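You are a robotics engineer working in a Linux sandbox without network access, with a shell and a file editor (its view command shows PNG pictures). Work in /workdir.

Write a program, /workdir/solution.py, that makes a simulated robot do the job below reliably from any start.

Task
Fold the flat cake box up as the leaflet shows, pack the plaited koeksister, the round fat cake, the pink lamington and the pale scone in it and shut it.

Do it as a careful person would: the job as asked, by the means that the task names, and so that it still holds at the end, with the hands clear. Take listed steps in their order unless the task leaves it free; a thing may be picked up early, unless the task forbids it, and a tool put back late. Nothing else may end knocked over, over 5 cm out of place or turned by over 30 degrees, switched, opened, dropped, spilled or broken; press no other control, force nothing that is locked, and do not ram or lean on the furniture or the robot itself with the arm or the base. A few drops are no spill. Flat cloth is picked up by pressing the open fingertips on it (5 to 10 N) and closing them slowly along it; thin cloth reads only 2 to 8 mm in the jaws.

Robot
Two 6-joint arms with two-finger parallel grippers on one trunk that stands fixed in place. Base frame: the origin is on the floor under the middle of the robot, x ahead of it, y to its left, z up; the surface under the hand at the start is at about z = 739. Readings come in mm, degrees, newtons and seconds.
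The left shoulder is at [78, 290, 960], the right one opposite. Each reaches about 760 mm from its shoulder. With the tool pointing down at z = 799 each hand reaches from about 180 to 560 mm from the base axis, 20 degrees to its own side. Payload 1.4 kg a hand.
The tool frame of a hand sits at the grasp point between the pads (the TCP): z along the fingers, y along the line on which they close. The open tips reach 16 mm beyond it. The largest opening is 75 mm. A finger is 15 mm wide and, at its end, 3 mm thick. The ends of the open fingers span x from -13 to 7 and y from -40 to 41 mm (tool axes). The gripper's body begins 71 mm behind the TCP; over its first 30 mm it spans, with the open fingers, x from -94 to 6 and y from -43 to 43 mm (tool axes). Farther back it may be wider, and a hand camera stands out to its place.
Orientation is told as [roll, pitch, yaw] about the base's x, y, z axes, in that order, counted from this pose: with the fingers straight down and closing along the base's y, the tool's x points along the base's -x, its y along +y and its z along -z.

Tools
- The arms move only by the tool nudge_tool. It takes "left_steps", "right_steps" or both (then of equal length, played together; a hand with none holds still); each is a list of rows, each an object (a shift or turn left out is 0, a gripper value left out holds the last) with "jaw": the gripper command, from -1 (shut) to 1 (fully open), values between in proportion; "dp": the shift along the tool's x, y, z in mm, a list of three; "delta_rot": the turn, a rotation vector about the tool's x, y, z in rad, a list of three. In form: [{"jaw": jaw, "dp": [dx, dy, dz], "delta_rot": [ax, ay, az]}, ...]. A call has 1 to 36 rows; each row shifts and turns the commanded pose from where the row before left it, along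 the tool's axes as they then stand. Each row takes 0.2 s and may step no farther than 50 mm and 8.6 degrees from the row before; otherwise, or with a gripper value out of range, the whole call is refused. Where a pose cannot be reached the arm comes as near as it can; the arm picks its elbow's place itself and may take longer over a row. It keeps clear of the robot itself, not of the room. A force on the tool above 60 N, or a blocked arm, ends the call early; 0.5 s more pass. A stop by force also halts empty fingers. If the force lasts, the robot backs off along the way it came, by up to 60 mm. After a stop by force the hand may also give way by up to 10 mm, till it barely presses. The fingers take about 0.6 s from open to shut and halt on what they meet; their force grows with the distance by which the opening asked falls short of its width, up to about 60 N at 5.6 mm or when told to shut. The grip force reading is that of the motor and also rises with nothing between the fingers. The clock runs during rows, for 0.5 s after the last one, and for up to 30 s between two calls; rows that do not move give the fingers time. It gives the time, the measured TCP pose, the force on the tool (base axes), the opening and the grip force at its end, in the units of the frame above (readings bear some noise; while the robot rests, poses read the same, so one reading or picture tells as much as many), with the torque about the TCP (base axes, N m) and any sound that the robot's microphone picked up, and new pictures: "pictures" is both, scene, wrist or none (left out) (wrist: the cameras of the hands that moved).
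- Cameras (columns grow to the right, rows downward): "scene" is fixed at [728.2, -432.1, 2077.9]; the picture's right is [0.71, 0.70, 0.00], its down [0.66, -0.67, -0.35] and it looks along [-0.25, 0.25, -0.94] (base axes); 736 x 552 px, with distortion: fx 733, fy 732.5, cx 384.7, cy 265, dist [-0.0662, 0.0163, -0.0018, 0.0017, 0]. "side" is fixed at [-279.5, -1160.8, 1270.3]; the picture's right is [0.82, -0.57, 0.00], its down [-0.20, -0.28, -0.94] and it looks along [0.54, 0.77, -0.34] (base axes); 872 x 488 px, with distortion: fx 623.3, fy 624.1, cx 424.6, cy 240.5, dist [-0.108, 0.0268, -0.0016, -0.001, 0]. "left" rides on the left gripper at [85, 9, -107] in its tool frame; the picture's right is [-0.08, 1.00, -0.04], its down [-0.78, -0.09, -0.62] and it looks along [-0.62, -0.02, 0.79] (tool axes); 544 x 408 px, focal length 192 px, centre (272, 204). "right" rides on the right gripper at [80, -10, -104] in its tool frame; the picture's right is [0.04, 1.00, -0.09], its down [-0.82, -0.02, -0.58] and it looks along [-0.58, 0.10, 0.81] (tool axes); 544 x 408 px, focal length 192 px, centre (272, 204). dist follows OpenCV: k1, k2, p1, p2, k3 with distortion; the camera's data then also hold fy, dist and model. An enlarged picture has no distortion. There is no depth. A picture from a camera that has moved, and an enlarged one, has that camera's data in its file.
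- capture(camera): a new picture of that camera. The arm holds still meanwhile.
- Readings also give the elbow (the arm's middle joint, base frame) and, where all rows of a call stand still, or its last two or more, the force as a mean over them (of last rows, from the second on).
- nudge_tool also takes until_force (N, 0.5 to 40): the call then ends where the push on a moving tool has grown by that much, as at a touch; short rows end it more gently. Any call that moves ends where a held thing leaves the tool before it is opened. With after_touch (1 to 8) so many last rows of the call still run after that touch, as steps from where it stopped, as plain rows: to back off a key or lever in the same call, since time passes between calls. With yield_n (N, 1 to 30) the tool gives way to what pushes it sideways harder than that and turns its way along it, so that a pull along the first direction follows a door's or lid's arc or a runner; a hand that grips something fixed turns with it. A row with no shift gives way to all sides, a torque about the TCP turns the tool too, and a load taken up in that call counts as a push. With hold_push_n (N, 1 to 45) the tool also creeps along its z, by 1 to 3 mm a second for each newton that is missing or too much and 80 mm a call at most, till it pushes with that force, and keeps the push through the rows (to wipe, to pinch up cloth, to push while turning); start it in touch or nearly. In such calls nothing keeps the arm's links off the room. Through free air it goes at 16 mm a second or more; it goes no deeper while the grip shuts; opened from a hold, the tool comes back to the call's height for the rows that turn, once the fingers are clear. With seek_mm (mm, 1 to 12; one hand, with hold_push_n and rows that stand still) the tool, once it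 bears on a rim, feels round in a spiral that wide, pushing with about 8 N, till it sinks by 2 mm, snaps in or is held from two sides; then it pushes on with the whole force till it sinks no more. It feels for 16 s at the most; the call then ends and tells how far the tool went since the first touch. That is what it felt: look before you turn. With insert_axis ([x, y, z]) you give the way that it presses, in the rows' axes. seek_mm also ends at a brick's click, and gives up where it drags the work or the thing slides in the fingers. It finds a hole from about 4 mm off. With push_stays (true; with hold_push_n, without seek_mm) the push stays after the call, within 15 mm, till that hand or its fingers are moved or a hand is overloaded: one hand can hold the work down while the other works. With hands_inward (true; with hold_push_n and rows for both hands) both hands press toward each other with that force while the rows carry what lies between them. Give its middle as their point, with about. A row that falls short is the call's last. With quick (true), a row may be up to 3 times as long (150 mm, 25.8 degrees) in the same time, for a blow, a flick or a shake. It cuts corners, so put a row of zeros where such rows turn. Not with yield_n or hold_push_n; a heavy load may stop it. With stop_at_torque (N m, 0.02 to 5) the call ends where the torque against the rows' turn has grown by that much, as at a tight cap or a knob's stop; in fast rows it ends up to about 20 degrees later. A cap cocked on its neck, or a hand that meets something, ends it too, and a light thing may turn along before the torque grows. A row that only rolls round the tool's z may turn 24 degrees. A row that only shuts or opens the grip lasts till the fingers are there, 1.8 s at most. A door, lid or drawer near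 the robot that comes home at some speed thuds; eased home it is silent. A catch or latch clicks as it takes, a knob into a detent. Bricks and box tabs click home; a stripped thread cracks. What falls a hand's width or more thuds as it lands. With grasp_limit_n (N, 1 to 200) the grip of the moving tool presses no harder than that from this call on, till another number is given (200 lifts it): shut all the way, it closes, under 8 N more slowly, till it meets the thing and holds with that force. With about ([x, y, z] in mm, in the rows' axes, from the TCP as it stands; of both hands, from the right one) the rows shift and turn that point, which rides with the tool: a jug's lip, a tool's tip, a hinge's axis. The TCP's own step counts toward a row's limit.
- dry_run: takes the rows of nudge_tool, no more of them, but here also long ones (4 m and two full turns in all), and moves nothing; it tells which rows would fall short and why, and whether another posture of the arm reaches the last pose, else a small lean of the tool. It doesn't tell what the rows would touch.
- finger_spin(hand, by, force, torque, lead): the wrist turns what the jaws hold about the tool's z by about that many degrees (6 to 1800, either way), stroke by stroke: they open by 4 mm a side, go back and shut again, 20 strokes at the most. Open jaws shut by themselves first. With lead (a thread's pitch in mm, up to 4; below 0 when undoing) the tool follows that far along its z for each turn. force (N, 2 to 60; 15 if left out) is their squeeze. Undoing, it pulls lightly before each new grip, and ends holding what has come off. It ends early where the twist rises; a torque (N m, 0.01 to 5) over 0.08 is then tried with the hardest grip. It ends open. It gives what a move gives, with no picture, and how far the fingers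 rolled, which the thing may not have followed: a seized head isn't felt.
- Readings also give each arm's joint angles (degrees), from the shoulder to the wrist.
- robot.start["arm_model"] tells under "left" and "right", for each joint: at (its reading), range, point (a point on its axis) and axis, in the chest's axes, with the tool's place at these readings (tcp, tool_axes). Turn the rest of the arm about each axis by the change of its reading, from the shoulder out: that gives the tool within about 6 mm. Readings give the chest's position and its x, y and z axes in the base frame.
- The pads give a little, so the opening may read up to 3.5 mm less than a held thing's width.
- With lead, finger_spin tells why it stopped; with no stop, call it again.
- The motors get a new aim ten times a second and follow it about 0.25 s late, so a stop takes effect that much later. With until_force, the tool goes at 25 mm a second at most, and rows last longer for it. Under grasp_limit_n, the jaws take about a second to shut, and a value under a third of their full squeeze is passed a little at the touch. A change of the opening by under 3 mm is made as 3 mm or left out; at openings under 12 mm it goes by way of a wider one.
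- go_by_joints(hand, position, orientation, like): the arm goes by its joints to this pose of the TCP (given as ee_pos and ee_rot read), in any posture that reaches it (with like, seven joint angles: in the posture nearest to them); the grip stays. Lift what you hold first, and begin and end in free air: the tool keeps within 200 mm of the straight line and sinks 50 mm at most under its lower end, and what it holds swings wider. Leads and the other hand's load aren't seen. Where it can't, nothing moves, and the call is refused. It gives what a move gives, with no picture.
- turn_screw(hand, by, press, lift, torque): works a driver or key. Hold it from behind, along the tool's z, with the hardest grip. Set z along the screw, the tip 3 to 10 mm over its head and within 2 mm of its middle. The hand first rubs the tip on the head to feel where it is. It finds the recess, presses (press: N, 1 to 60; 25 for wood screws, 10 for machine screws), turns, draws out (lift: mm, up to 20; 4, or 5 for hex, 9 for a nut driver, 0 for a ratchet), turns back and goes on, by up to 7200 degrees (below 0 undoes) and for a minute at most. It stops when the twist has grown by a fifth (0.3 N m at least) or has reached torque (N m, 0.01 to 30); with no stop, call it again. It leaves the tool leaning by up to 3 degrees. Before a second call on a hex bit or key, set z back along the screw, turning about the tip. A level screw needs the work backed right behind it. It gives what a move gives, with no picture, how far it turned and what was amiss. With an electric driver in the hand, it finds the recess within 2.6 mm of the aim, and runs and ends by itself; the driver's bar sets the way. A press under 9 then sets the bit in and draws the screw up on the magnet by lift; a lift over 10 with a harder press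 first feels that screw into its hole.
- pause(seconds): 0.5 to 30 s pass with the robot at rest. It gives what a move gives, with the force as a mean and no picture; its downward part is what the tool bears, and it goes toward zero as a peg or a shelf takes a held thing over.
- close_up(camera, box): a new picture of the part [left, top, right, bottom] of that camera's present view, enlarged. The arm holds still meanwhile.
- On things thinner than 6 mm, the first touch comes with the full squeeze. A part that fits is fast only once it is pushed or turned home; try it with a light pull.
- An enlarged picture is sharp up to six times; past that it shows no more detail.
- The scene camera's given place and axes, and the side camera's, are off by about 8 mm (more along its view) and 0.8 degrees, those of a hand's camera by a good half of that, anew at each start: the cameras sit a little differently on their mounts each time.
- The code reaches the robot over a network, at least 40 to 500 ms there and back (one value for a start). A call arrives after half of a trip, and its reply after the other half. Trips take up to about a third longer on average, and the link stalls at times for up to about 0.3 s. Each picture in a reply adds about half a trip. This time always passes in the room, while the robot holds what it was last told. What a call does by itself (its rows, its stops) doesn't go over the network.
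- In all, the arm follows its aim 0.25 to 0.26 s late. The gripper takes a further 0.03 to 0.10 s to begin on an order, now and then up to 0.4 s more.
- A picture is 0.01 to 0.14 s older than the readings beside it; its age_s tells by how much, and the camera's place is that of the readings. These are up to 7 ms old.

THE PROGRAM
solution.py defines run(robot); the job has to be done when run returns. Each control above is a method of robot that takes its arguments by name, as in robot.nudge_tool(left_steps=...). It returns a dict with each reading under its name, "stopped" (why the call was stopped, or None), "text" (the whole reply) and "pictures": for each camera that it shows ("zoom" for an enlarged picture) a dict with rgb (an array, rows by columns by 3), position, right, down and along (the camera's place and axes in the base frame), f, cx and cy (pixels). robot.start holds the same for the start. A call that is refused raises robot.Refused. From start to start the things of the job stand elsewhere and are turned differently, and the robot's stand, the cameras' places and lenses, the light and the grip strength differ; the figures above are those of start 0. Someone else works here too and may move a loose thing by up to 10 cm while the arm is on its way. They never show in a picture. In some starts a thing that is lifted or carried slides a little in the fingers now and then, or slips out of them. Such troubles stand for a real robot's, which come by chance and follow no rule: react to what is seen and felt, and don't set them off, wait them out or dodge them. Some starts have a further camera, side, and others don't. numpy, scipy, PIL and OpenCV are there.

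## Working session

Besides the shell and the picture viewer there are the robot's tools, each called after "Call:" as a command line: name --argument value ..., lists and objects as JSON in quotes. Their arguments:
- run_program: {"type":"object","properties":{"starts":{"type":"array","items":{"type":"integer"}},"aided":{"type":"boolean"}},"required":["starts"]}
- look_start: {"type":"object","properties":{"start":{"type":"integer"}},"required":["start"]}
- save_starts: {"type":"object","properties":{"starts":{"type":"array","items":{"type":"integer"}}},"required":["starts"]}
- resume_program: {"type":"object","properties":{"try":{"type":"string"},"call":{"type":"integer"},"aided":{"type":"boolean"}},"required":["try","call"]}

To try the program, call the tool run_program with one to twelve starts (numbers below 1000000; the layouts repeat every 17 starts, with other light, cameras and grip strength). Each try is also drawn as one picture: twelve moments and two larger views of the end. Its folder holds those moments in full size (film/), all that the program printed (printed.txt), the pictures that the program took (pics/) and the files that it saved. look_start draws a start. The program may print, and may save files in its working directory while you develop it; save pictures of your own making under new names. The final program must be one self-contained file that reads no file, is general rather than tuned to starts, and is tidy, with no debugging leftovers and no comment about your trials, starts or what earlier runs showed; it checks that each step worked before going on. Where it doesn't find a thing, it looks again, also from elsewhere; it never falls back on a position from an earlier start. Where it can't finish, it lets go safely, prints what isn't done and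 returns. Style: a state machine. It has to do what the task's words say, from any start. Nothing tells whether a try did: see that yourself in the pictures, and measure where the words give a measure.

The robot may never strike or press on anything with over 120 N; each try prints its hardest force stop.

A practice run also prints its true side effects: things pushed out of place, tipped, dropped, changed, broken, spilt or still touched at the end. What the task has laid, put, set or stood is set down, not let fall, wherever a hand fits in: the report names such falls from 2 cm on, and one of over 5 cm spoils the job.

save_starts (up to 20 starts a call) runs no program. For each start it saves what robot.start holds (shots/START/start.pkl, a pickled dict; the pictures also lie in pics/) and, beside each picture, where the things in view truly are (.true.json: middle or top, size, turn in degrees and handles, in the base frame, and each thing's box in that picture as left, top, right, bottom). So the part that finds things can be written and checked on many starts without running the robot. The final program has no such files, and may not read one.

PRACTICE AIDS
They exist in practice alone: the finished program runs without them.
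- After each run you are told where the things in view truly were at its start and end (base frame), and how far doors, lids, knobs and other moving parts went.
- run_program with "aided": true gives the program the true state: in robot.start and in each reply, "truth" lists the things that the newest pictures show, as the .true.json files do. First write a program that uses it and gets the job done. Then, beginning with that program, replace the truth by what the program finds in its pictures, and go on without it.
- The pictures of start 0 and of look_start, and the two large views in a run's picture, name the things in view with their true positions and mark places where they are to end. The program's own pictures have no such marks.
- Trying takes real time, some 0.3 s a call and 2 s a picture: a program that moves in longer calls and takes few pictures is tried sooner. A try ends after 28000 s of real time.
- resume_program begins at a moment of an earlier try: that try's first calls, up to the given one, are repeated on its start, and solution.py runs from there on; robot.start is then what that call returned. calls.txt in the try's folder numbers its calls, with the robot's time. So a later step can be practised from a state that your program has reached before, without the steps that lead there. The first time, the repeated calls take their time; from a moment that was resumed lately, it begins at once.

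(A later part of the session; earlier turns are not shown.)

```bash
cd /workdir && cat dev/k7_job.py dev/x5.py
```

```text
# ---------------------------------------------------------------- the job

FOLDING_PLACE, PACKING_PLACE = (412.0, -240.0, 0.0), (402.0, -135.0, -2.0)


class Job:
    """The state machine. Each state is a method that does one step, checks it, and gives the next state."""

    def __init__(self, robot):
        self.rig = Rig(robot)
        self.left, self.right = self.rig.left, self.rig.right
        self.box = Box(shifted(slid(FOLDING_PLACE), TABLE_Z * Z))
        self.folds = self.box.folds
        self.room = Room(self.rig, self.box)
        self.hands, self.packer = Hands(self.rig, self.room, self.box), Packer(self.rig, self.room)
        self.corner = self.tray_home = None
        self.places, self.slides = {}, 0

    # ---- looking

    def stand_aside(self, points, arms=None):
        for arm in arms or (self.right, self.left):
            step = self.room.lookout(arm, points)
            if np.abs(arm.aim_at(step) - arm.aim).max() > 8:
                self.room.go(arm, step, grasp_limit_n=FULL_GRIP)

    def see_blank(self):
        """Find the flat blank anew; tells whether it lies as it was thought to."""
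        self.stand_aside(self.box.points())
        view = self.rig.look("scene", self.box.points(110))
        camera = fit_camera_to_blank(view, inv(search_blank(view, self.box.pose[2, 3])[0]) @ view.pose, level=True)
        if camera is None:
            raise Trouble("the flat box isn't to be seen")
        before, self.box.pose = self.box.pose, view.pose @ inv(camera)
        log('blank',self.box.pose[:3,3],bearing(self.box.pose[:,0]))
        return np.less(gap(before, self.box.pose), (1.5, 0.5)).all()

    def see_box(self, arms=None):
        """See where the box is and how it is folded; where it isn't found, or not all of it, look again."""
        arms, margin = arms or (self.right, self.left), 40
        for _ in range(4):
            self.stand_aside(self.box.points(margin - 40), arms)
            views = [self.rig.look(name, self.box.points(margin)) for name in ("scene", *(arm.side for arm in arms))]
            before, found = self.box.points(), track(self.box, views)
            if found and margin == 40 and np.abs(self.box.points() - before).max() < 50:
                return
            margin = 40 if found else 200
        raise Trouble("the box isn't to be seen")

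    def see_cakes(self):
        """Find the tray and the cakes anew; where the scene camera misses a cake, the hands' cameras look too."""
        z, fixtures = self.box.pose[2, 3], self.room.fixtures
        around = np.concatenate([apply(fixtures["tray"].pose, lifted(outline_samples(rectangle(TRAY_SIZE + more), 50)[0], 20))
                                 for more in (-90, 0, 200)] + [apply(self.box.pose, lifted(outline_samples(rectangle(140), 30)[0], 20))])
        self.stand_aside(around)
        cakes, kinds = [], [kind for kind, _ in CAKE_SEATS]
        for name in ("scene", *SIDES):
            view = self.rig.look(name, around + 60 * unit(around - around.mean(0)))
            if name == "scene":
                fixtures["tray"] = find_tray(view, self.corner, fixtures["tray"])
            blocks = self.room.blocks(("bottom", "tray", "wall", *range(len(CAKE_SEATS)))) + list(map(cake_block, cakes))
            for cake in find_cakes(view, kinds, z + CARD, around.min(0) - 100, around.max(0) + 100, blocks):
                cakes.append(cake)
                kinds.remove(cake.kind)
            if not kinds:
                break
        else:
            raise Trouble("the %s isn't to be seen" % kinds[0])
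        for k, cake in enumerate(cakes):
            on_tray = (np.abs(apply(inv(fixtures["tray"].pose), cake.pose[:3, 3])) < fixtures["tray"].half).all()
            cake.pose[2, 3] = z + (TRAY_FLOOR if on_tray else CARD)
            fixtures[k] = cake_block(cake)
        return cakes

    def recover(self):
        """Let go with both hands, and see how the box has fared."""
        for arm in (self.left, self.right):
            self.room.let_go(arm)
            self.rig.settle(arm)
        if self.left.sightings:
            self.see_box()

    # ---- states

    def look_over(self):
        self.stand_aside(np.array(list(itertools.product(range(270, 700, 70), range(-560, 400, 80), [TABLE_Z]))))
        scene, whole = self.rig.cameras["scene"], self.rig.look("scene")
        self.box.pose = search_blank(whole, TABLE_Z)[0]
        view = self.rig.look("scene", self.box.points(45))
        camera = fit_camera_to_blank(view, inv(self.box.pose) @ view.pose)
        if camera is None:
            raise Trouble("the flat box isn't to be seen")
        seen = view.pose @ inv(camera)
        self.box.pose = pose(turn(Z, bearing(seen[:, 0])), (*seen[:2, 3], (2 * TABLE_Z + seen[2, 3]) / 3))
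        whole.pose = scene.pose = self.box.pose @ camera
        whole.palette = scene.palette = Palette.of_blank(view, camera)
        self.corner, self.room.fixtures = find_fixtures(whole, self.box.pose[2, 3])
        return self.learn_right

    def learn(self, arm, count):
        """Have an arm see the blank from so many places; what it saw while the blank was moved doesn't count."""
        kept = list(arm.sightings)
        survey(self.room, arm, np.r_[FOLDING_PLACE[:2], self.box.pose[2, 3]], count - len(kept))
        if not self.see_blank():
            arm.sightings = kept
            fit_arm(arm)
        return len(arm.sightings) >= 0.7 * count

    def learn_right(self):
        return self.learn_left if self.learn(self.right, 12) else self.learn_right

    def learn_left(self):
        return self.fold_sides if self.learn(self.left, 10) else self.learn_left

    def put_in_place(self, liked):
        """Slide the box by a standing side wall to a place near the liked one, if it isn't there; tells whether it was slid."""
        walls = [name for name in WALLS if self.folds[name] > 53]
        if liked not in self.places:
            pried = (-137, 0) if liked == FOLDING_PLACE else (-124.5, -220)
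            self.places[liked] = Place(self.box, self.room.fixtures, self.corner,
                                       np.r_[apply(self.right.foot, (*liked[:2], TABLE_Z))[:2], liked[2]], pried)
        place = self.places[liked]
        self.slides = self.slides + 1 if walls and not place.suits(self.box.pose) and self.slides < 2 else 0
        if not self.slides:
            return False
        log('place',place.pose[:3,3],bearing(place.pose[:,0]))
        first_that_works(walls, lambda name: self.hands.slide(self.right, name, place.pose))
        self.see_box()
        return True

    def stand_up(self, names):
        """Take the panel that is furthest on one step toward standing upright; tells whether all stand."""
        def step(name):
            if self.folds[name] < 53:
                self.hands.pry(self.right, name)
            else:
                self.hands.flatten(self.right, name, 170, 6)

        names = sorted((name for name in names if self.folds[name] < 90), key=lambda name: -round(self.folds[name] / 10))
        if names:
            first_that_works(names, step)
            self.see_box()
        return not names

    def fold_sides(self):
        done = not self.put_in_place(FOLDING_PLACE) and self.stand_up(WALLS)
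        return self.fold_ears if done else self.fold_sides

    def fold_ears(self):
        ears = [name for name in EARS if self.folds[name] < 83]
        if not ears:
            return self.fold_front
        if not self.put_in_place(FOLDING_PLACE):
            self.hands.swing_ear(self.right, ears[0], 158, 6)
            self.see_box()
        return self.fold_ears

    def fold_front(self):
        self.box.locked = self.rig.clicks > 0 and self.folds["front"] > 80 and self.folds["top"] + self.folds["inner"] > 165
        if self.box.locked:
            return self.fold_wings
        if self.put_in_place(FOLDING_PLACE if self.folds["front"] < 42 else PACKING_PLACE):
            return self.fold_front
        if self.folds["front"] < 8 and self.hands.slope("top") < 24:
            self.hands.pry(self.right, "top", 88)
        elif self.folds["front"] < 8 and self.hands.slope("top") < 62:
            self.hands.crease_inner(self.right)
        elif self.folds["front"] < 42:
            self.hands.pry(self.right, "front")
        else:
            self.hands.roll_in(self.left, self.right)
        self.see_box()
        return self.fold_front

    def fold_wings(self):
        done = not self.put_in_place(PACKING_PLACE) and self.stand_up(WINGS)
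        return self.raise_back if done else self.fold_wings

    def raise_back(self):
        if self.folds["back"] > 18:
            return self.pack
        if self.put_in_place(PACKING_PLACE):
            return self.raise_back
        if self.folds["flap"] < 38:
            self.hands.pry(self.right, "flap", 100)
        else:
            out = self.hands.pin(self.left, (-10, 20), itertools.product((150, 180), (20, 28, 36)))
            self.hands.raise_lid(self.right)
            self.rig.move(self.left, out, 15)
        self.see_box()
        return self.raise_back

    def pack(self):
        loose = dict(enumerate(self.see_cakes()))
        seats = []
        for kind, place in CAKE_SEATS:
            seat = self.box.pose @ pose(p=(*place, CARD))
            on_it = [k for k, cake in loose.items() if cake.kind == kind and gap(cake.pose, seat)[0] < 20]
            if on_it:
                del loose[on_it[0]]
            else:
                seats.append((kind, seat))
        strays = [k for k, cake in loose.items() if (np.abs(apply(inv(self.box.pose), cake.pose[:3, 3])) < EAR_Y).all()]
        moves = [(k, seat) for k, (kind, seat) in itertools.product(strays, seats) if loose[k].kind == kind]
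        moves += [(k, seat) for (kind, seat), k in itertools.product(seats, loose) if loose[k].kind == kind and k not in strays]
        for arm, (k, seat) in itertools.product((self.left, self.right), moves):
            block = self.room.fixtures.pop(k)
            holds = self.packer.plan(arm, loose[k], seat)
            if holds:
                self.packer.carry(arm, loose[k], *holds)
                self.see_box()
                return self.pack
            self.room.fixtures[k] = block
        if len(strays) == len(loose):
            return self.put_tray_back
        tray = self.room.fixtures["tray"].pose
        self.tray_home = tray if self.tray_home is None else self.tray_home
        self.packer.shift_tray(self.left, shifted(tray, 70 * unit((ARM_FOOT["left"] - tray[:3, 3]) * (1, 1, 0))))
        return self.pack

    def put_tray_back(self):
        tray = self.room.fixtures["tray"].pose
        if self.tray_home is not None:
            home = min((self.tray_home, self.tray_home @ slid((0, 0, 180))), key=lambda T: gap(T, tray)[1])
            if np.greater(gap(tray, home), (20, 10)).any():
                self.packer.shift_tray(self.left, home)
                self.see_cakes()
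                return self.put_tray_back
        return self.shut

    def shut(self):
        if self.put_in_place(PACKING_PLACE):
            return self.shut
        hands, left, right = self.hands, self.left, self.right
        out = hands.pin_front(left)
        stance = hands.lower_lid(right)
        self.rig.move(left, out, 12)
        self.see_box([left])
        out = hands.tuck_flap(left)
        stance.frame = hands.crease_frame("back")
        hands.roll_lid(right, stance, (74, 79, 82))
        self.rig.guide(left, out, 60)
        hands.press_home(right, stance, 82)
        self.see_box()
        return self.check_lid

    def check_lid(self):
        slope = 180 - self.folds["back"] - self.folds["lid"]
        if slope > 18:
            return self.shut
        if slope > 3 or self.folds["back"] < 84:
            self.hands.press_again(self.right)
            self.see_box()
            return self.check_lid
        if min(self.folds["flap"] - 76, *(self.folds[wing] - 85 for wing in WINGS)) < 0:
            raise Trouble("the flap or a wing is outside the box")
        return None


def first_that_works(names, step):
    """Take the step for the first of the names at which the hand can get."""
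    for name in names[:-1]:
        try:
            return step(name)
        except OutOfReach:
            continue
    return step(names[-1])
_track0=track
def track(box,views):
    prior=(box.pose.copy(),dict(box.folds));t=_tm.process_time();ok=_track0(box,views);q,T=box.__dict__.pop('last');s=f'see q{q:.2f} {_tm.process_time()-t:.0f}s'
    L=_REC[-1]['look']=dict(prior=prior,views=[(v.pose,v.palette.card,v.palette.table) for v in views],locked=box.locked,got=(box.pose.copy(),dict(T.folds)))
    if _TRUTH:
        L.update(W=job.W,true=(job.W@true_box(),true_folds()),fresh=[_SHORT[k[14:]] for k,t in _TRUTH.items() if k[14:] in _SHORT and t.get('n',0)>_N[0]-len(views)-1])
        d=inv(L['true'][0])@box.pose;d=np.r_[d[:2,3],bearing(d[:,0])]
        if np.abs(d).max()>2.5: s+=f' POSE{d}'
        s+=''.join(f" ERR:{_AB[k]}={T.folds[k]:.0f}({L['true'][1][k]:.0f})" for k in L['fresh'] if abs(T.folds[k]-L['true'][1][k])>(15 if k in('top','inner') else 5))
    else: s+=f" @{box.pose[0,3]:.0f},{box.pose[1,3]:.0f},{bearing(box.pose[:,0]):.0f}"+''.join(f" {_AB[k]}={T.folds[k]:.0f}" for k in _AB if abs(T.folds[k]-_SHOWN.get(k,0))>3);_SHOWN.update(T.folds)
    log(s);return ok
def main(robot):
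    global job
    if not _STATE: job=Job(robot);job.next='look_over';job.count={}
    job.count={};bad=0
    while job.next:
        n=job.next;job.count[n]=job.count.get(n,0)+1
        if job.count[n]>LIMIT.get(n,4) or bad>2: print('gave up',n);break
        try: bad and job.recover();s=getattr(job,n)();job.next=s and s.__name__;bad=0
        except Trouble as e: log('TROUBLE',e);print(n,'trouble:',str(e)[:80]);bad+=1
        if n=='look_over' and _TRUTH: job.W=job.box.pose@inv(true_box());log('W',apply(job.W,true_box()[:3,3])-true_box()[:3,3],bearing(job.W[:,0]))
        mark(n if job.next!=n else f'{n}{job.count[n]}')
        if n==STOP and job.next!=n: break
LIMIT={'fold_sides':18,'fold_ears':12,'fold_front':14,'fold_wings':16,'raise_back':8,'pack':12,'shut':3};STOP=None
```

```bash
cd /workdir && cat dev/k3_motion.py
```

```text
# ---------------------------------------------------------------- moving the arms

SIDES = ("left", "right")
TIP = np.array([0.5, 0.0, 16.0])
SHUT, FULL_OPENING, FULL_GRIP = 3.0, 75.0, 200
JOINT_GIVE = np.degrees(1 / np.array([80.0, 80.0, 80.0, 12.0, 12.0, 11.0]))
JOINT_PLAY = np.array([0.1, 0.37, 0.25, 0.25, 0.27, 0.2])
LOOKOUT_BEARINGS = {"left": (-40, -20, 0), "right": (-100, -75, -50, -25, 0, 25)}
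LINK_BALLS = 23
PLATFORM_CORNER = np.array([168.0, 873.0])
ERROR_MEAN = np.r_[np.zeros(6), 0.05, 0.04, 0.45, 0.6, 0, 0, 0, 0, -0.8, 0, np.zeros(6)]
ERROR_SPREAD = np.r_[0.3, 0.7, 0.7, 2, 2, 3, 0.03, 0.03, 0.15, 0.3, 15, 15, 10, 0.4, 0.7, 1.5, 3, 3, 3, 0.35, 0.35, 0.35]

# A place on a hand's way: its true pose, its opening (None: as before), and the force with which a part of it pushes.
Step = namedtuple("Step", "pose opening force part", defaults=(None, (0, 0, 0), TIP))
Block = namedtuple("Block", "pose half")


class Trouble(Exception):
    """A step did not work out."""


class OutOfReach(Trouble):
    """A step wasn't begun, as the arm can't take it."""


class GaveWay(Trouble):
    """A move was given up, as it was ended early time and again."""


def attitude(back, pitch=0.0, roll=0.0):
    """Tool axes with the camera side toward the bearing back; pitch swings the tips away from that side."""
    return turn(Z, back + 180) @ TOOL_DOWN @ turn(X, roll) @ turn(Y, -pitch)


def placed(R, point, part=TIP):
    """The tool pose that puts this part of the hand at the point."""
    return pose(R, np.asarray(point, float) - R @ part)


def withdrawn(step, distance):
    return Step(shifted(step.pose, -distance * step.pose[:3, 2]), step.opening)


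def above(step, height):
    return Step(shifted(step.pose, height * Z), step.opening)


def block_gap(balls, blocks):
    if not blocks:
        return np.inf
    poses, halves = map(np.array, zip(*blocks))
    over = np.abs((balls[None, :, :3] - poses[:, None, :3, 3]) @ poses[:, :3, :3]) - halves[:, None]
    return (np.linalg.norm(np.maximum(over, 0), axis=2) + np.minimum(over.max(2), 0) - balls[:, 3]).min()


def hidden(eye, balls, points):
    """Which of the points the balls hide from the eye."""
    rays, middles = unit(points - eye), balls[:, :3] - eye
    along = rays @ middles.T
    return ((along > balls[:, 3]) & ((middles ** 2).sum(1) - along ** 2 < balls[:, 3] ** 2)).any(1)


class Arm:
    """One arm: what it reads, what it was last told, and how its readings differ from the truth."""

    def __init__(self, side, reply):
        self.side = side
        self.note(reply)
        self.opening = FULL_OPENING
        self.play, self.droop = JOINT_PLAY, np.zeros(6)
        self.halt()
        self.sure = True
        self.told_mount = inv(self.reading) @ View(reply["pictures"][side]).pose
        self.sightings, self.tips = [], []
        self.set_errors(np.zeros(len(ERROR_SPREAD)))

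    def set_errors(self, errors):
        """Joint offsets, sag of the joints, and misplacement of the arm's foot and of its camera."""
        self.errors = errors
        values = ERROR_MEAN + errors * ERROR_SPREAD
        self.offsets, self.sag = values[:6], np.r_[0, values[6:10], 0]
        self.foot = pose(p=ARM_FOOT[self.side]) @ small_pose(values[10:16]) @ pose(p=-ARM_FOOT[self.side])
        self.mount = self.told_mount @ small_pose(values[16:22])

    def note(self, reply):
        R = Rotation.from_euler("xyz", reply[self.side + "_ee_rot"], degrees=True).as_matrix() @ TOOL_DOWN
        self.reading = pose(R, reply[self.side + "_ee_pos"])
        self.q = inverse(self.side, self.reading)[0]
        self.force = np.array(reply[self.side + "_wrist_force"], float)
        self.width, self.grip = reply[self.side + "_width"], reply[self.side + "_grasp_force"]

    def halt(self):
        """After a stop, the motors aim at where they are."""
        self.command, self.aim, self.lead = self.reading, self.q, np.zeros(6)

    def true(self, q, load=0.0):
        """The true pose of the tool at these joint readings."""
        return self.foot @ forward(self.side, q + self.offsets + self.sag * (weight_torques(self.side, q) - load))[0]

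    @property
    def pose(self):
        return self.true(self.q, (self.aim - self.q) / JOINT_GIVE)

    def joints(self, step):
        """The joint readings to aim at for a step, and their least distance from a limit."""
        true = inv(self.foot) @ step.pose
        q, margin = inverse(self.side, true)
        aim = free = q - self.offsets - self.sag * weight_torques(self.side, q)
        if np.any(step.force):
            _, points, axes = forward(self.side, q)
            aim = free + (JOINT_GIVE + self.sag) * (np.cross(axes, apply(true, step.part) - points) @ step.force) / 1000
        spare = min((np.minimum(aim, free) - JOINT_LOW).min(), (JOINT_HIGH - np.maximum(aim, free)).min())
        return np.clip(aim, JOINT_LOW, JOINT_HIGH), spare if margin > -6 else min(spare, margin)

    def aim_at(self, step):
        if self.joints(Step(step.pose))[1] < -5:
            raise Trouble("the %s arm can't reach %s" % (self.side, step.pose[:3, 3].round()))
        return self.joints(step)[0]

    def row(self, aim, opening):
        """The row that takes the joints to aim, leading each by what its friction holds back."""
        self.lead = np.clip(self.lead + 1.5 * (aim - self.aim), self.droop - self.play, self.droop + self.play)
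        command = forward(self.side, aim + self.lead)[0]
        step = inv(self.command) @ command
        self.command, self.aim, self.opening = command, aim, opening
        return {"dp": step[:3, 3].tolist(), "delta_rot": log_rot(step[:3, :3]).tolist(),
                "jaw": float(np.clip(2 * opening / FULL_OPENING - 1, -1, 1))}

    def balls(self, q, opening):
        true = q + self.offsets + self.sag * weight_torques(self.side, q)
        balls = arm_balls(self.side, true, hand_balls(opening, self.mount))
        return np.c_[apply(self.foot, balls[:, :3]), balls[:, 3]]

    def body_gap(self, balls):
        """How far the arm keeps from the plate that it stands on, and its hand from its upper link."""
        over = apply(inv(self.foot), balls[:-8, :3])[:, ::2] - PLATFORM_CORNER
        return min((np.linalg.norm(np.maximum(over, 0), axis=1) + np.minimum(over.max(1), 0) - balls[:-8, 3]).min(),
                   2 * ball_gap(balls[:-LINK_BALLS], balls[-8:]))


class Rig:
    """Both arms and the cameras."""

    def __init__(self, robot):
        self.robot = robot
        self.reply, self.clicks = robot.start, 0
        self.arms = {side: Arm(side, robot.start) for side in SIDES}
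        self.left, self.right = self.arms["left"], self.arms["right"]
        self.cameras = {name: View(robot.start["pictures"][name]) for name in ("scene", *SIDES)}

    def other(self, arm):
        return self.left if arm is self.right else self.right

    def call(self, tool, **arguments):
        try:
            reply = getattr(self.robot, tool)(**arguments)
        except self.robot.Refused as refusal:
            log('REFUSED',refusal)
            raise Trouble("%s was refused: %s" % (tool, refusal)) from refusal
        self.clicks += sum(line.count("click") for line in reply["text"].splitlines() if line.startswith("heard"))
        if "left_ee_pos" in reply:
            self.reply = reply
            for arm in self.arms.values():
                arm.note(reply)
        return reply

    def play(self, arm, stops, speed, rest=0, tries=4, **options):
        """Take an arm through stops (six joints and the opening), at no more than speed mm a row.

        What gives way between the jaws ends a call early; both arms then go on from where they were."""
        path = [np.r_[arm.aim, arm.opening]]
        for stop in stops:
            fine = np.linspace(path[-1], stop, 9)
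            poses = [forward(arm.side, q)[0] for q in fine]
            costs = np.cumsum([0] + [max(np.divide(gap(a, b), (speed, min(7.2, speed / 2)))) + 1e-6
                                     for a, b in zip(poses, poses[1:])])
            shares = np.interp(np.linspace(0, costs[-1], int(costs[-1]) + 2)[1:], costs, np.linspace(0, 1, 9))
            path += list(fine[0] + shares[:, None] * (stop - fine[0]))
        path = path[1:] + path[-1:] * rest
        other = self.other(arm)
        other_stop = np.r_[other.aim, other.opening]
        for first in range(0, len(path), 36):
            rows = [arm.row(stop[:6], stop[6]) for stop in path[first:first + 36]]
            reply = self.call("nudge_tool", **{arm.side + "_steps": rows}, **options)
            if reply["stopped"]:
                for halted in (arm, other):
                    halted.halt()
                    self.settle(halted)
                gave_way = re.search(r"row (\d+).*left the tool", reply["stopped"])
                if not gave_way:
                    raise Trouble(reply["stopped"])
                self.play(other, [other_stop], 20)
                if not tries:
                    raise GaveWay("what the jaws hold keeps giving way")
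                return self.play(arm, path[first + int(gave_way[1]) - 1:], speed, tries=tries - 1, **options)
            if "out of reach" in reply["text"]:
                self.settle(arm)
                raise Trouble("the %s arm fell short" % arm.side)

    def move(self, arm, steps, speed=25.0, opening=None, rest=0, **options):
        """Take a hand through steps along straight lines; an opening given here holds from the start and for all."""
        if opening is not None:
            arm.opening = opening
        elif steps and (steps[0].opening or 0) > arm.width:
            arm.opening = arm.width
        stops = [np.r_[arm.aim, arm.opening]]
        for step in steps:
            a, b = forward(arm.side, stops[-1])[0], forward(arm.side, arm.aim_at(step))[0]
            count = int(max(np.divide(gap(a, b), (0.97 * speed, 0.97 * min(7.2, speed / 2))))) + 1
            goal = step.opening if opening is None and step.opening is not None else stops[-1][6]
            stops += [np.r_[inverse(arm.side, blend(a, b, s))[0], stops[-1][6] + s * (goal - stops[-1][6])]
                      for s in np.arange(1, count + 1) / count]
        self.play(arm, stops[1:] or stops, speed, rest, **options)

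    def guide(self, arm, steps, strain=30.0, **options):
        """Take a hand through steps against a light load, making up each time for how far it has stayed behind."""
        boost = arm.aim - arm.q
        for step in steps:
            goal = arm.aim_at(step)
            self.play(arm, [np.r_[goal + boost, arm.opening if step.opening is None else step.opening]], 12, **options)
            boost += 0.8 * (goal - arm.q)
            log('  strain',gap(forward(arm.side, arm.aim)[0], arm.reading)[0],'lag',gap(forward(arm.side, goal)[0], arm.reading)[0])
            if gap(forward(arm.side, goal + boost)[0], arm.reading)[0] > strain:
                self.play(arm, [np.r_[arm.q, arm.opening]], 12)
                raise Trouble("something holds the %s hand back" % arm.side)

    def settle(self, arm):
        """After a call that was cut short, the motors may aim elsewhere than was thought; have them aim at where the hand is."""
        here, q, arm.sure = arm.reading, arm.q, False
        place = {key: list(self.reply[arm.side + name]) for key, name in
                 (("position", "_ee_pos"), ("orientation", "_ee_rot"), ("like", "_joint angles"))}
        with contextlib.suppress(Trouble):
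            self.call("go_by_joints", hand=arm.side, **place)
            arm.command, arm.aim, arm.lead, arm.sure = here, q, np.zeros(6), True

    def wait(self, seconds):
        self.call("pause", seconds=seconds)

    def look(self, name, points=None):
        """A new picture from a camera, enlarged to the part that shows these points."""
        camera = self.cameras[name]
        if name in SIDES:
            camera.pose = self.arms[name].pose @ self.arms[name].mount
        if points is None:
            picture = self.call("capture", camera=name)["pictures"][name]
        else:
            size = np.array(camera.rgb.shape[1::-1])
            pixels = np.clip(camera.project(points), 0, size)
            half = size / 2 * max(0.15, (np.ptp(pixels, axis=0) / size).max())
            middle = np.clip((pixels.min(0) + pixels.max(0)) / 2, half, size - half)
            part = np.r_[middle - half, middle + half].round().astype(int).tolist()
            picture = self.call("close_up", camera=name, box=part)["pictures"]["zoom"]
        view = View(picture, camera.palette)
        view.pose = camera.pose
        return view


class Room:
    """What the arms must keep clear of, and the ways round it."""

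    MARGIN = 22.0

    def __init__(self, rig, box):
        self.rig, self.box = rig, box
        self.fixtures = {}
        self.random = np.random.default_rng(0)

    def blocks(self, without=()):
        return [block for name, block in {**self.fixtures, **self.box.blocks()}.items() if name not in without]

    def gauge(self, arm, opening, without=()):
        """A function that tells how far the arm, at given joints, is from everything but the named panels."""
        other = self.rig.other(arm)
        neighbour = other.balls(other.q, other.width)
        neighbour = neighbour[(neighbour[:, 3] > 6) | (np.arange(len(neighbour)) % 4 == 0)]
        blocks = self.blocks(without)

        def clearance(q):
            balls = arm.balls(q, opening)
            return min(block_gap(balls, blocks), (balls[:, 2] - balls[:, 3]).min() - self.box.pose[2, 3],
                       ball_gap(balls, neighbour) - 10, arm.body_gap(balls) - 5)
        return clearance

    def detours(self, arm, start, goal):
        """Lists of joint stops between start and goal, the plainest first."""
        def raised(q, height):
            return inverse(arm.side, shifted(forward(arm.side, q)[0], height * Z))[0]

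        yield []
        for height in (35, 70, 120, 190):
            yield [raised((start + goal) / 2, height)]
            yield [raised(start, height)]
            yield [raised(goal, height)]
            yield [raised(start, height), raised(goal, height)]
        for _ in range(120):
            ends = [raised(q, self.random.uniform(0, 200)) for q in (start, goal)]
            yield [q + self.random.normal(0, (15, 15, 15, 25, 25, 20)) for q in ends]

    def route(self, arm, goal, opening):
        """Joint stops that lead to the goal; the margin tapers off toward ends that are close to something."""
        clearance = self.gauge(arm, opening)
        ends = np.array([clearance(arm.aim), clearance(goal)])
        best = (-np.inf, None)
        for vias in self.detours(arm, arm.aim, goal):
            stops = np.array([arm.aim, *(np.clip(q, JOINT_LOW + 2, JOINT_HIGH - 2) for q in vias), goal])
            lengths = np.cumsum([0, *np.linalg.norm(np.diff(stops, axis=0) * (6, 4, 5, 3, 3, 2), axis=1)])
            worst = np.inf
            for s in self.random.permutation(np.arange(8, lengths[-1], 16)):
                need = min(self.MARGIN, *(ends - 3 + 0.15 * np.maximum(np.array([s, lengths[-1] - s]) - 40, 0)))
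                worst = min(worst, clearance(np.array([np.interp(s, lengths, joint) for joint in stops.T])) - need)
                if worst <= best[0]:
                    break
            if worst > best[0]:
                best = (worst, stops[1:])
            if worst >= 0:
                break
        if best[0] < -10:
            raise Trouble("the %s arm finds no free way" % arm.side)
        return best[1]

    def go(self, arm, step, speed=42.0, **options):
        """Take a hand through free air to a step, slowing down at the end."""
        *stops, goal = self.route(arm, arm.aim_at(step), max(arm.width, step.opening or 0))
        back = [arm.aim, *stops][-1] - goal
        stops += [goal + back * min(0.5, degrees / (np.abs(back).max() + 1e-9)) for degrees in (3, 1, 0)]
        arm.opening = arm.opening if step.opening is None else step.opening
        self.rig.play(arm, [np.r_[q, arm.opening] for q in stops], speed, **options)
        if not arm.sure:
            arm.halt()
            self.rig.settle(arm)
            self.rig.move(arm, [step])

    def let_go(self, arm):
        """Stop pushing, open the jaws as far as the fixtures allow, and draw the hand back from whatever it is at."""
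        if self.gauge(arm, arm.width)(arm.q) < 12:
            here = Step(arm.pose)
            way = [here] * 4 + [withdrawn(here, 35), above(withdrawn(here, 35), 35)]
            roomy = block_gap(arm.balls(arm.q, FULL_OPENING), list(self.fixtures.values())) > 5
            self.rig.move(arm, [step for step in way if arm.joints(step)[1] > -5], 15,
                          FULL_OPENING if roomy else min(FULL_OPENING, arm.width + 15))

    def ease(self, arm, steps, without=()):
        """How comfortably the arm can take these steps; below 0 it can't. The fingers may touch anything."""
        plans = [arm.joints(step) for step in steps]
        ease = min(margin for _, margin in plans)
        if ease < 0:
            return ease - 100
        other = self.rig.other(arm)
        neighbour = other.balls(other.q, other.width)
        blocks = self.blocks(without)
        raised = [block for block in blocks if block.pose[2, 3] > self.box.pose[2, 3] + 2 * CARD]
        for step, (aim, _) in zip(steps, plans):
            balls, asked = (arm.balls(q, step.opening or 0) for q in (arm.joints(Step(step.pose))[0], aim))
            fingers, body = np.split(balls, [2 * len(FINGER_BALLS)])
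            ease = min(ease, max(0.5, 8 + block_gap(fingers, raised)))
            ease = min(ease, arm.body_gap(balls) - 6, arm.body_gap(asked) - 6, ball_gap(balls, neighbour) - 12,
                       ball_gap(asked[-LINK_BALLS:], neighbour[-LINK_BALLS:]) - 35,
                       2 * block_gap(body, blocks) - 4, 2 * ((body[:, 2] - body[:, 3]).min() - self.box.pose[2, 3]) - 10)
        return ease

    def lookout(self, arm, points):
        """A step to wait at, where the arm hides few of the points from the scene camera and its own camera shows many."""
        camera, eye = self.rig.cameras[arm.side], self.rig.cameras["scene"].pose[:3, 3]
        choices = []
        for towards, out, z, swing, pitch in itertools.product(LOOKOUT_BEARINGS[arm.side], (170, 240), (935, 1010),
                                                               (-70, -35, 0, 35, 70), (5, 30)):
            T = placed(attitude(towards + 180 + swing, pitch), ARM_FOOT[arm.side] * (1, 1, 0) + out * heading(towards) + z * Z)
            step = Step(arm.foot @ T, FULL_OPENING)
            q, margin = arm.joints(step)
            if margin > 5:
                balls, lens = arm.balls(q, FULL_OPENING), step.pose @ arm.mount
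                seen = camera.shows(camera.project(points, lens), 12) & ~hidden(lens[:3, 3], balls + (0, 0, 0, 2), points)
                choices.append((seen.mean() - 4 * hidden(eye, balls + (0, 0, 0, 15), points).mean()
                                - np.linalg.norm(lens[:3, 3] - points.mean(0)) / 1000 - np.abs(q - arm.aim).max() / 500, step))
        for _, step in sorted(choices, key=lambda choice: -choice[0]):
            if self.gauge(arm, FULL_OPENING)(arm.joints(step)[0]) > 30:
                return step
        raise Trouble("the %s arm has no room to stand aside" % arm.side)
```

```bash
cd /workdir && cat dev/k5_fold.py
```

```text
# ---------------------------------------------------------------- folding card

INNER, MIDDLE, OUTER = -1, 0, 1
PITCHES = (0, 10, -10, 20, 30)
# For each crease: the places along it, and the pitches of the hand, from which to choose.
STANCES = {"near side": ((0, 25, -25), PITCHES), "far side": ((0, 25, -25), PITCHES), "flap": ((0, 25, -25), PITCHES),
           "near wing": ((-15, -30, 0), PITCHES), "far wing": ((15, 30, 0), PITCHES), "top": ((0,), (23,)),
           "inner": ((0, 25, -25), (20, 10, 30)), "front": ((0,), (23, 12, 0))}


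class Stance:
    """How a hand stands at a crease. The frame has x along the crease, y toward the panel's edge, z up from the table."""

    def __init__(self, frame, back, pitch):
        self.frame, self.axes = frame, attitude(back, pitch)
        self.tip = TIP + 5.5 * np.clip(pitch / 5, -1, 1) * X

    def step(self, y, z, roll, width=0.0, finger=MIDDLE, inward=0.0, down=0.0):
        """One fingertip at (y, z), the hand leaning inward by roll, and pushing inward and down with so many newtons."""
        part = self.tip + finger * width / 2 * self.axes[1]
        return Step(self.frame @ placed(turn(X, roll) @ self.axes, (0, y, z), part), width,
                    self.frame[:3, :3] @ (0, -inward, -down), part)

    def place(self, arm, finger):
        """Where one of the arm's fingertips is now, as (y, z)."""
        return apply(inv(self.frame) @ arm.pose, self.tip + finger * arm.width / 2 * self.axes[1])[1:]


class Hands:
    """The moves that fold card."""

    def __init__(self, rig, room, box):
        self.rig, self.room, self.box = rig, room, box

    def crease_frame(self, name, along=0.0):
        _, point, axis, outline = PANELS[name]
        middle = point + axis * (along + axis[:2] @ ((outline.min(0) + outline.max(0)) / 2 - point[:2]))
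        return self.box.pose @ pose(np.array([axis, cross(Z, axis), Z]).T, middle * (1, 1, 0))

    def edge(self, name):
        """How far out from its crease, and how high above it, a panel's free edge is."""
        last = {"top": "inner", "front": "top"}.get(name, name)
        _, point, axis, outline = PANELS[last]
        corner = outline[np.argmax(outline @ cross(Z, axis)[:2])]
        return apply(inv(self.crease_frame(name)) @ self.box.frames()[last], (*corner, CARD / 2))[1:] - (0, CARD / 2)

    def slope(self, name):
        return bearing(self.edge(name))

    def expect(self, name, angle):
        self.box.folds.update({"top": 0.35 * angle, "inner": 0.65 * angle} if name == "top" else {name: angle})

    def stance(self, arm, name, steps, choices=None, moving=None):
        """The easiest way for the arm to stand at a crease and take steps(stance)."""
        (places, pitches, backs), best = (*(choices or STANCES[name]), (180, 0))[:3], (-np.inf, None)
        for (k, along), (m, pitch), back in itertools.product(enumerate(places), enumerate(pitches), backs):
            if best[0] < 14 - 1.5 * (k + m):
                stance = Stance(self.crease_frame(name, along), back, pitch)
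                ease = self.room.ease(arm, steps(stance), moving or [n for n in PANELS if name in lineage(n)])
                best = max(best, (min(ease, 14) - 1.5 * (k + m) - 100 * (ease < 0), stance), key=lambda pair: pair[0])
        if best[0] < -50:
            raise OutOfReach("the %s hand can't get at the %s" % (arm.side, name))
        self.box.touched.append(name)
        log('stance',name,best[0],apply(inv(self.box.pose),best[1].frame[:3,3]),best[1].axes[:,0]*10)
        return best[1]

    def pry(self, arm, name, most=None, top=38.0, squeeze=12):
        """Stand one fingertip on the card behind a crease, pinch the panel's edge with the other, and lever it up, if
        need be to a given angle at most."""
        reach, height = self.edge(name)
        inside = np.clip(67 - reach, 11, 16 if height < 6 else 45)
        wide = min(FULL_OPENING, inside + reach + 8)
        lean = -np.degrees(1.5 * CARD / (wide - 8))

        def hand(stance, width, roll, down=0.0, inward=0.0):
            return stance.step(-inside, 0 if down else CARD, roll, width, INNER, inward, down)

        stance = self.stance(arm, name, lambda s: [above(hand(s, wide, lean), height + 22), hand(s, wide, lean, 24),
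                                                   hand(s, reach, top - 6, 22)])
        top = min(top, top + arm.joints(hand(stance, reach, top, 22))[1] / 1.5)
        press = max([24] + [down for down in (28, 33) if height < 14 and self.room.ease(arm, [hand(stance, wide, lean, down)], PANELS) > 0])
        shut = inside * cosd(top) + np.hypot(reach, height) * cosd(most - top) if most and height > 6 else 0
        way = [(15, 70), (13, 40), (1, 20)] if name == "front" else [(0, height + 25)]
        way = [stance.step(out - inside, z, lean, wide, INNER) for out, z in way]
        self.room.go(arm, way[0], grasp_limit_n=FULL_GRIP)
        self.rig.move(arm, way[1:] + [hand(stance, wide, lean, down) for down in (0, 0.1, 20)], 20, rest=1)
        for _ in range(6):
            width = arm.width
            self.rig.move(arm, [hand(stance, width - 8, lean, 21)], 20, shut, 3, grasp_limit_n=squeeze)
            if width - arm.width < 0.5 or arm.grip > 0.6 * squeeze:
                break
        slow = np.r_[np.arange(lean, 4, 0.5 if height < 6 else 2), np.arange(4, 20, 1.2)] if height < 14 else [4]
        self.rig.move(arm, [hand(stance, arm.width - inside * roll / 55, roll, np.interp(roll, (14, 38), (press, 22)), 3)
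                            for roll in (*slow, *np.arange(top, slow[-1], -5)[::-1])], 30, shut)
        self.rig.wait(3)
        inside = -stance.place(arm, INNER)[0]
        self.rig.move(arm, [hand(stance, arm.width + more, top - 1, 16 - more / 2) for more in (4, 8, 13)]
                      + [hand(stance, width, roll, 8) for width, roll in np.linspace((arm.width + 13, top), (FULL_OPENING, 20), 6)[1:]]
                      + [hand(stance, FULL_OPENING, 15), above(hand(stance, FULL_OPENING, 5), height + 32)], 20)
        self.expect(name, 24 + 0.85 * np.degrees(np.arctan2(height, reach)))

    def take(self, arm, name, later):
        """Take a raised panel by its faces, in a stance that allows the later steps; gives that and the panel's angle."""
        reach, height = self.edge(name)
        now, length = np.degrees(np.arctan2(height, reach)), np.hypot(reach, height)
        first = min(max(now - 90, -22), now - 56)
        spread = length * sind(90 + first - now)

        def astride(stance):
            return [stance.step(reach + 11, height + 16, first / 3, reach + 18, OUTER),
                    stance.step(reach + 10, height - 6, first * 0.7, (reach + spread) / 2 + 18, OUTER),
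                    stance.step(reach + 8 + (height - 4) * sind(first), max(4, 14 + spread * sind(first)), first, spread + 17, OUTER)]

        stance = self.stance(arm, name, lambda s: astride(s) + later(s))
        self.room.go(arm, astride(stance)[0], grasp_limit_n=FULL_GRIP)
        self.rig.move(arm, astride(stance)[1:], 15)
        self.rig.move(arm, [stance.step(-16 * sind(first), CARD / 2 + 16 * cosd(first), first)], 6, 0, 4, grasp_limit_n=40)
        return stance, first + 90

    def crease_inner(self, arm, angle=128.0):
        """Take the raised inner wall by its faces, and fold it over while its crease is pressed on the table."""
        def hand(stance, fold, down=0.0):
            return stance.step(16 * cosd(fold), CARD / 2 + 16 * sind(fold), fold - 90, down=down)

        stance, now = self.take(arm, "inner", lambda s: [hand(s, 68, 16), hand(s, angle - 4, 16)])
        self.rig.move(arm, [hand(stance, fold, 16) for fold in np.linspace(now, angle, 12)], 20, rest=1)
        self.rig.wait(4)
        self.rig.move(arm, [hand(stance, fold, 16) for fold in np.linspace(angle, 80, 6)] + [hand(stance, 80)], 20)
        self.rig.move(arm, [hand(stance, 80)] * 3 + [withdrawn(hand(stance, 80), 55)], opening=40)
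        self.box.folds.update(top=8.0, inner=0.57 * angle)

    def flatten(self, arm, name, angle, hold=0):
        """Stand one fingertip on the card, and push a standing panel over toward it with the other."""
        reach, height = self.edge(name)
        inside, top = min(67 - reach, 1.12 * np.hypot(reach, height)), 35.0
        first = np.clip(np.degrees(np.arctan2(height, reach)) - 65, -2, 15)

        def hand(stance, width, roll, down=0.0, inward=0.0):
            return stance.step(-inside, 0 if down else CARD, roll, width, INNER, inward, down)

        def pushed(stance, fold):
            roll = np.clip(fold - 72, first, top)
            slant = 90 + roll - fold
            touch = np.hypot(reach, height) * sind(slant) if slant > 0 else inside * sind(roll) * np.tan(np.radians(slant))
            return hand(stance, min(FULL_OPENING, inside * cosd(roll) + touch + 1.5), roll, 24, roll / 9)

        stance = self.stance(arm, name, lambda s: [above(hand(s, FULL_OPENING, first), 62), hand(s, 20, top - 7, 24)])
        top = min(top, top + arm.joints(pushed(stance, angle))[1] / 1.5)
        self.room.go(arm, above(hand(stance, FULL_OPENING, first), height + 14), grasp_limit_n=FULL_GRIP)
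        self.rig.move(arm, [hand(stance, FULL_OPENING, first, down) for down in (0, 0.1, 20)], 20)
        folds = np.arange(angle, np.degrees(np.arctan2(height, reach)) - 10, -7)[::-1]
        for part in np.array_split(folds, 3):
            self.rig.move(arm, [pushed(stance, fold) for fold in part], 30, grasp_limit_n=15)
        if hold:
            self.rig.wait(hold)
        inside = -stance.place(arm, INNER)[0]
        self.rig.move(arm, [hand(stance, width, top - 3, 12) for width in np.linspace(arm.width, FULL_OPENING, 4)[1:]]
                      + [hand(stance, FULL_OPENING, 18, 4), hand(stance, FULL_OPENING, 12), above(hand(stance, FULL_OPENING, 8), 62)], 20)
        self.expect(name, 0.57 * angle)

    def swing_ear(self, arm, name, angle, hold=0):
        """Take a standing ear by its faces and turn it in, while the other hand keeps the box from turning along."""
        side, _, _, outline = PANELS[name]
        corner = np.sign(outline[0])
        sense, now = corner[0] * corner[1], self.box.folds[name]
        hinge = self.box.pose @ pose(turn(PANELS[side][2], min(self.box.folds[side] - 90, -1)), np.r_[corner * (SIDE_X, EAR_Y), 0])

        def hand(fold, yaw=None):
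            axes = attitude(180 + sense * ((fold if yaw is None else yaw) - 90))
            return Step(hinge @ placed(axes, 39 * heading(90 * corner[1] + sense * fold) + 34 * Z), 50)

        last = 0.59 * angle
        first = next((fold for fold in np.arange(max(now, -15), 90, 5) if arm.joints(hand(fold))[1] > 4), now)
        unpin = self.pin(self.rig.other(arm), (52, 174), [(150, 20, 52)], 2 * SHUT)
        self.room.go(arm, above(hand(now, yaw=first), 34), grasp_limit_n=FULL_GRIP)
        self.rig.move(arm, [hand(now, yaw=first), hand(first)])
        self.rig.move(arm, [], opening=0, rest=4, grasp_limit_n=45)
        for part in np.array_split(np.linspace(first, angle, 21), 3):
            self.rig.move(arm, [above(hand(fold), -3) for fold in part], opening=0)
        self.rig.wait(hold)
        self.rig.move(arm, [above(hand(fold), -3) for fold in np.linspace(angle, last, 9)[1:]], opening=0)
        self.rig.move(arm, [hand(last)] * 3 + [above(hand(last), 34)], opening=36)
        self.expect(name, 0.58 * angle)
        self.rig.move(self.rig.other(arm), unpin, 15)

    def tuck(self, arm):
        """Push the front wall upright with one fingertip and the inner wall down with the other, and shut the jaws on the
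        doubled wall; gives the steps that hold it upright, let it go and leave it."""
        def scoop(stance, front, off=2.5, back=0.0):
            y, z = turn(Z, front)[:2, :2] @ (38, -off) + back * heading(32)[:2]
            return stance.step(y, z, np.interp(front, (50, 90), (-58, -50)), FULL_OPENING, OUTER)

        now = self.box.folds["front"]
        stance = self.stance(arm, "front", lambda s: [scoop(s, now, 10, 32), scoop(s, 90), s.step(-3.4, 22, 0, 9), s.step(8, 80, -20, 50)],
                             ((-50, -40), (37, 30, 22)))
        self.room.go(arm, scoop(stance, now, 10, 32), grasp_limit_n=FULL_GRIP)
        self.rig.guide(arm, [scoop(stance, now, 10, 16), scoop(stance, now, 9)]
                       + [scoop(stance, front) for front in (*np.linspace(now, 94, 5)[1:], 94)]
                       + [stance.step(*row, OUTER) for row in ((-1, 40, -50, 52), (0, 34, -44, 46), (1, 27, -35, 42),
                                                               (1.5, 21, -24, 37), (1.5, 18, -16, 29))])
        self.rig.move(arm, [stance.step(-7, 18, -9, down=6)], 4, rest=3, grasp_limit_n=12)
        z = stance.place(arm, MIDDLE)[1]
        if arm.width > 35 or z > 34:
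            raise Trouble("the inner wall doesn't go down")
        return [stance.step(-3.4, z, 0), stance.step(-3.4, z, 0, 50), stance.step(8, 80, -20, 50)]

    def press_ridge(self, arm):
        """Press on the doubled wall's ridge till both tabs click into their slots. The other hand holds the wall by turns
        loosely, which lets the top crease give, and snugly, which keeps the tabs over the slots."""
        def steps(angles, x):
            tip = TIP + SHUT / 2 * np.sign(angles[2]) * Y
            step = Step(self.box.pose @ placed(attitude(*angles), (x, WALL_Y - 4.5, HEIGHT + 1), tip), SHUT)
            return [above(step, height) for height in (30, 16, 9, 4, 0)] + [step._replace(force=-down * Z) for down in (10, 18, 24, 29)]

        def hold(opening, rest=4):
            self.rig.move(holder, [], opening=opening, rest=rest)

        def press():
            self.rig.guide(arm, way[2:5])
            with contextlib.suppress(GaveWay):
                for step in way[5:]:
                    self.rig.move(arm, [step], 10, rest=3)
                    if self.rig.clicks >= clicks + 2 or apply(inv(self.box.pose) @ arm.pose, TIP)[2] < HEIGHT - 10:
                        break
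                hold(loose, 10)
            self.rig.move(arm, [Step(arm.pose), way[1]], 15, SHUT)

        attitudes = (-120, 12, -15), (-130, 16, -28), (-140, 16, -34), (110, -12, 0), (125, -12, 0)
        way = max(itertools.starmap(steps, itertools.product(attitudes, (45, 62))),
                  key=lambda way: min(10, self.room.ease(arm, way[::4], PANELS)))
        log('ridge',self.room.ease(arm, way[::4], PANELS),apply(inv(self.box.pose)@way[4].pose,TIP),way[0].pose[:3,0]*10)
        holder, clicks = self.rig.other(arm), self.rig.clicks
        loose, thickness = min(holder.width + 8, 17.5), min(holder.width, 9.2)
        hold(loose)
        self.rig.move(holder, [], rest=2, grasp_limit_n=FULL_GRIP)
        self.room.go(arm, way[0], grasp_limit_n=FULL_GRIP)
        self.rig.move(arm, way[1:2], 10)
        for opening in (loose, *(thickness + more for more in (0.4, -0.4, 1.0, 0))):
            hold(opening)
            press()
            if self.rig.clicks >= clicks + 2:
                break
        self.rig.move(arm, way[:1])
        return self.rig.clicks > clicks

    def pin(self, arm, point, attitudes, opening=FULL_OPENING):
        """Hold the box on the table by pressing the fingertips on flat card; gives the steps that let it go again."""
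        def steps(angles):
            step = Step(self.box.pose @ placed(attitude(*angles), (*point, CARD), TIP + 5.5 * X), opening, -14 * Z)
            return [withdrawn(above(step, 8), 72), above(step, 8), above(step, -1), step]

        way = max(map(steps, attitudes), key=lambda way: self.room.ease(arm, way))
        log('pin',self.room.ease(arm, way))
        self.room.go(arm, way[0], grasp_limit_n=FULL_GRIP)
        self.rig.move(arm, way[1:], 15)
        return way[2::-1]

    def roll_in(self, tucker, presser):
        """Roll the inner wall over the ears and lock it."""
        unpin = self.pin(presser, (25, -120), itertools.product((-90,), (20, 28, 36)))
        upright, loose, away = self.tuck(tucker)
        self.rig.move(presser, unpin, 15)
        self.rig.move(tucker, [upright], 6, rest=2, grasp_limit_n=30)
        self.rig.guide(tucker, [upright] * 2)
        self.box.folds.update(front=90.0, top=55.0, inner=120.0)
        locked = self.press_ridge(presser)
        self.box.folds.update(zip(("front", "top", "inner"), (90.0, 86.0, 94.0) if locked else (52.0, 33.0, 87.0)))
        self.rig.move(tucker, [loose] * 3 + [away])

    def on_lid(self, crease, panel, along, off, **folds):
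        """The place (y, z) by a crease of a point that is so far along a panel of the lid, and off its outer face."""
        frame = inv(self.crease_frame(crease)) @ self.box.pose @ panel_poses({**self.box.folds, **folds})[panel]
        return apply(frame, (0, PANELS[panel][1][1] - along, -off))[1:]

    def raise_lid(self, arm, crease=112.0, angle=78.0):
        """Take the raised flap by its faces, crease it, and swing the lid and the back wall up by it."""
        def hand(stance, swing, flap, down=0.0):
            return stance.step(*self.on_lid("flap", "flap", 16, -CARD / 2, back=swing, flap=flap), swing + flap - 90, down=down)

        stance, now = self.take(arm, "flap", lambda s: [hand(s, 0, crease), hand(s, angle, 52)])
        self.rig.move(arm, [hand(stance, 0, flap, 4) for flap in np.linspace(now, crease, 6)], 20, rest=1)
        self.rig.wait(4)
        self.rig.move(arm, [hand(stance, 0, flap) for flap in np.linspace(crease, 66, 5)], 20)
        for part in np.array_split(np.linspace(0, angle, 12), 3):
            self.rig.move(arm, [hand(stance, swing, max(52, 64 - swing)) for swing in part])
        self.rig.wait(4)
        last = 0.52 * angle
        self.rig.move(arm, [hand(stance, swing, 56) for swing in np.linspace(angle, last, 6)])
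        self.rig.move(arm, [hand(stance, last, 62)] * 3 + [withdrawn(hand(stance, last, 62), 50)], opening=50)
        self.box.folds.update(back=28.0, flap=57.0)

    def pin_front(self, arm):
        """Hold the box on the table by pressing on the top of its doubled wall, clear of the flap's way."""
        def steps(stance):
            return [stance.step(-3, HEIGHT + z, -52, SHUT) for z in (25, 10, 4)] + [stance.step(-3, HEIGHT + 4, -52, SHUT, down=8)]

        stance = self.stance(arm, "front", steps, ((0,), (20, 30, 10)))
        self.room.go(arm, steps(stance)[0], grasp_limit_n=FULL_GRIP)
        self.rig.move(arm, steps(stance)[1:], 10)
        return [steps(stance)[2], stance.step(10, HEIGHT + 9, -52, SHUT), stance.step(40, HEIGHT + 15, -52, SHUT)]

    def lid_fork(self, stance, lid, along=68):
        """The step with one fingertip behind the upright back wall and the other on the lid."""
        y, z = self.on_lid("back", "lid", along, 0, back=90, lid=lid) - (0, 36)
        return stance.step(0, 36, -np.degrees(np.arctan2(z, -y)), FULL_OPENING, OUTER)

    def lower_lid(self, arm, angle=68.0):
        """Push the lid up with one fingertip and the back wall upright with the other, and roll the lid down."""
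        def push(stance, back, lid, along, width=SHUT, off=0.0):
            return stance.step(*self.on_lid("back", "lid", along, off, back=back, lid=lid), -66, width, INNER)

        fork = functools.partial(self.lid_fork, along=62)
        now = self.box.folds["back"], self.box.folds["lid"]
        stance = self.stance(arm, "back", lambda s: [push(s, *now, 105, off=22), push(s, 65, 35, 70, 75), fork(s, 30), fork(s, angle)],
                             ((0,), (30, 20, 40)))
        self.room.go(arm, withdrawn(push(stance, *now, 105, off=22), 45), grasp_limit_n=FULL_GRIP)
        self.rig.move(arm, [push(stance, *now, 105, off=22)], 20)
        self.rig.guide(arm, [push(stance, *np.maximum(now, folds), *rest) for *folds, rest in (
            (0, 0, (100,)), (50, 3, (95,)), (60, 15, (88, 40)), (65, 30, (78, 75)), (72, 40, (68, 75)), (82, 36, (62, 75)))]
                       + [fork(stance, lid) for lid in (32, 40, 48, 55, 62, angle, angle)], 45)
        self.box.folds.update(back=89.0, lid=angle - 3)
        return stance

    def roll_lid(self, arm, stance, lids):
        self.rig.guide(arm, [self.lid_fork(stance, lid) for lid in lids], 45)
        self.box.folds.update(back=89.0, lid=lids[-1], flap=180.0 - lids[-1])

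    def press_home(self, arm, stance, now):
        """Roll the lid right down, hold it there for the creases to set, and leave it."""
        self.roll_lid(arm, stance, np.arange(93, now, -2.8)[::-1])
        self.rig.wait(4)
        self.rig.move(arm, [Step(shifted(arm.pose, up * (Z - 0.4 * self.box.pose[:3, 1]))) for up in (0, 5, 15, 40)], 12)

    def press_again(self, arm):
        """Press down a lid whose flap is in."""
        now = min(88, self.box.folds["back"] + self.box.folds["lid"] - 92)
        stance = self.stance(arm, "back", lambda s: [withdrawn(self.lid_fork(s, now), 50), self.lid_fork(s, 93)], ((0,), (30, 20, 40)))
        self.room.go(arm, withdrawn(self.lid_fork(stance, now), 50), grasp_limit_n=FULL_GRIP)
        self.rig.guide(arm, [withdrawn(self.lid_fork(stance, now), distance) for distance in (15, 5, 0)])
        self.press_home(arm, stance, now)

    def tuck_flap(self, arm):
        """Push the flap in with one fingertip and the lid down with the other, till the flap is behind the front wall."""
        def fork(stance, y, z):
            return stance.step(y, z, -40, 32, OUTER)

        y, z = self.on_lid("front", "flap", 27, 0)
        stance = self.stance(arm, "front", lambda s: [fork(s, y + 20, z + 24), fork(s, -14, 58)], ((0,), (20, 30, 40)), PANELS)
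        self.room.go(arm, fork(stance, y + 20, z + 24), grasp_limit_n=FULL_GRIP)
        way = [(y + 5, z + 6), *np.linspace((y, z), (-16, 84), 5)[1:], (-16.5, 80), (-16, 73), (-15, 65), (-14, 58)]
        self.rig.guide(arm, [fork(stance, *place) for place in way], 45)
        return [fork(stance, *place) for place in ((-9, 58), (-3, 58), (5, 60), (35, 75))]

    def slide(self, arm, name, to):
        """Take a standing wall by its faces and slide the box to a pose."""
        angle = self.box.folds[name]
        held = np.clip(angle, 85, 90)

        def steps(stance):
            hold, carried = (stance.step(-3.4 if name == "front" else 36 * cosd(fold), 38 * sind(angle), held - 90, 44)
                             for fold in (angle, held))
            way = [Step(blend(self.box.pose, to, s) @ inv(self.box.pose) @ carried.pose, 44) for s in (0.33, 0.67, 1)]
            return [above(hold, 45), hold, *way, above(way[-1], 45)]

        way = steps(self.stance(arm, name, steps, ((0, -30, 30), (20, 10, 30, 0, -10))))
        self.room.go(arm, way[0], grasp_limit_n=FULL_GRIP)
        self.rig.move(arm, way[1:2], 15)
        self.rig.move(arm, [], opening=0, rest=4, grasp_limit_n=40)
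        self.rig.move(arm, way[2:-1], 12, 0, rest=2)
        self.rig.move(arm, way[-2:-1] * 3 + way[-1:], opening=44)
        self.box.pose = to
```

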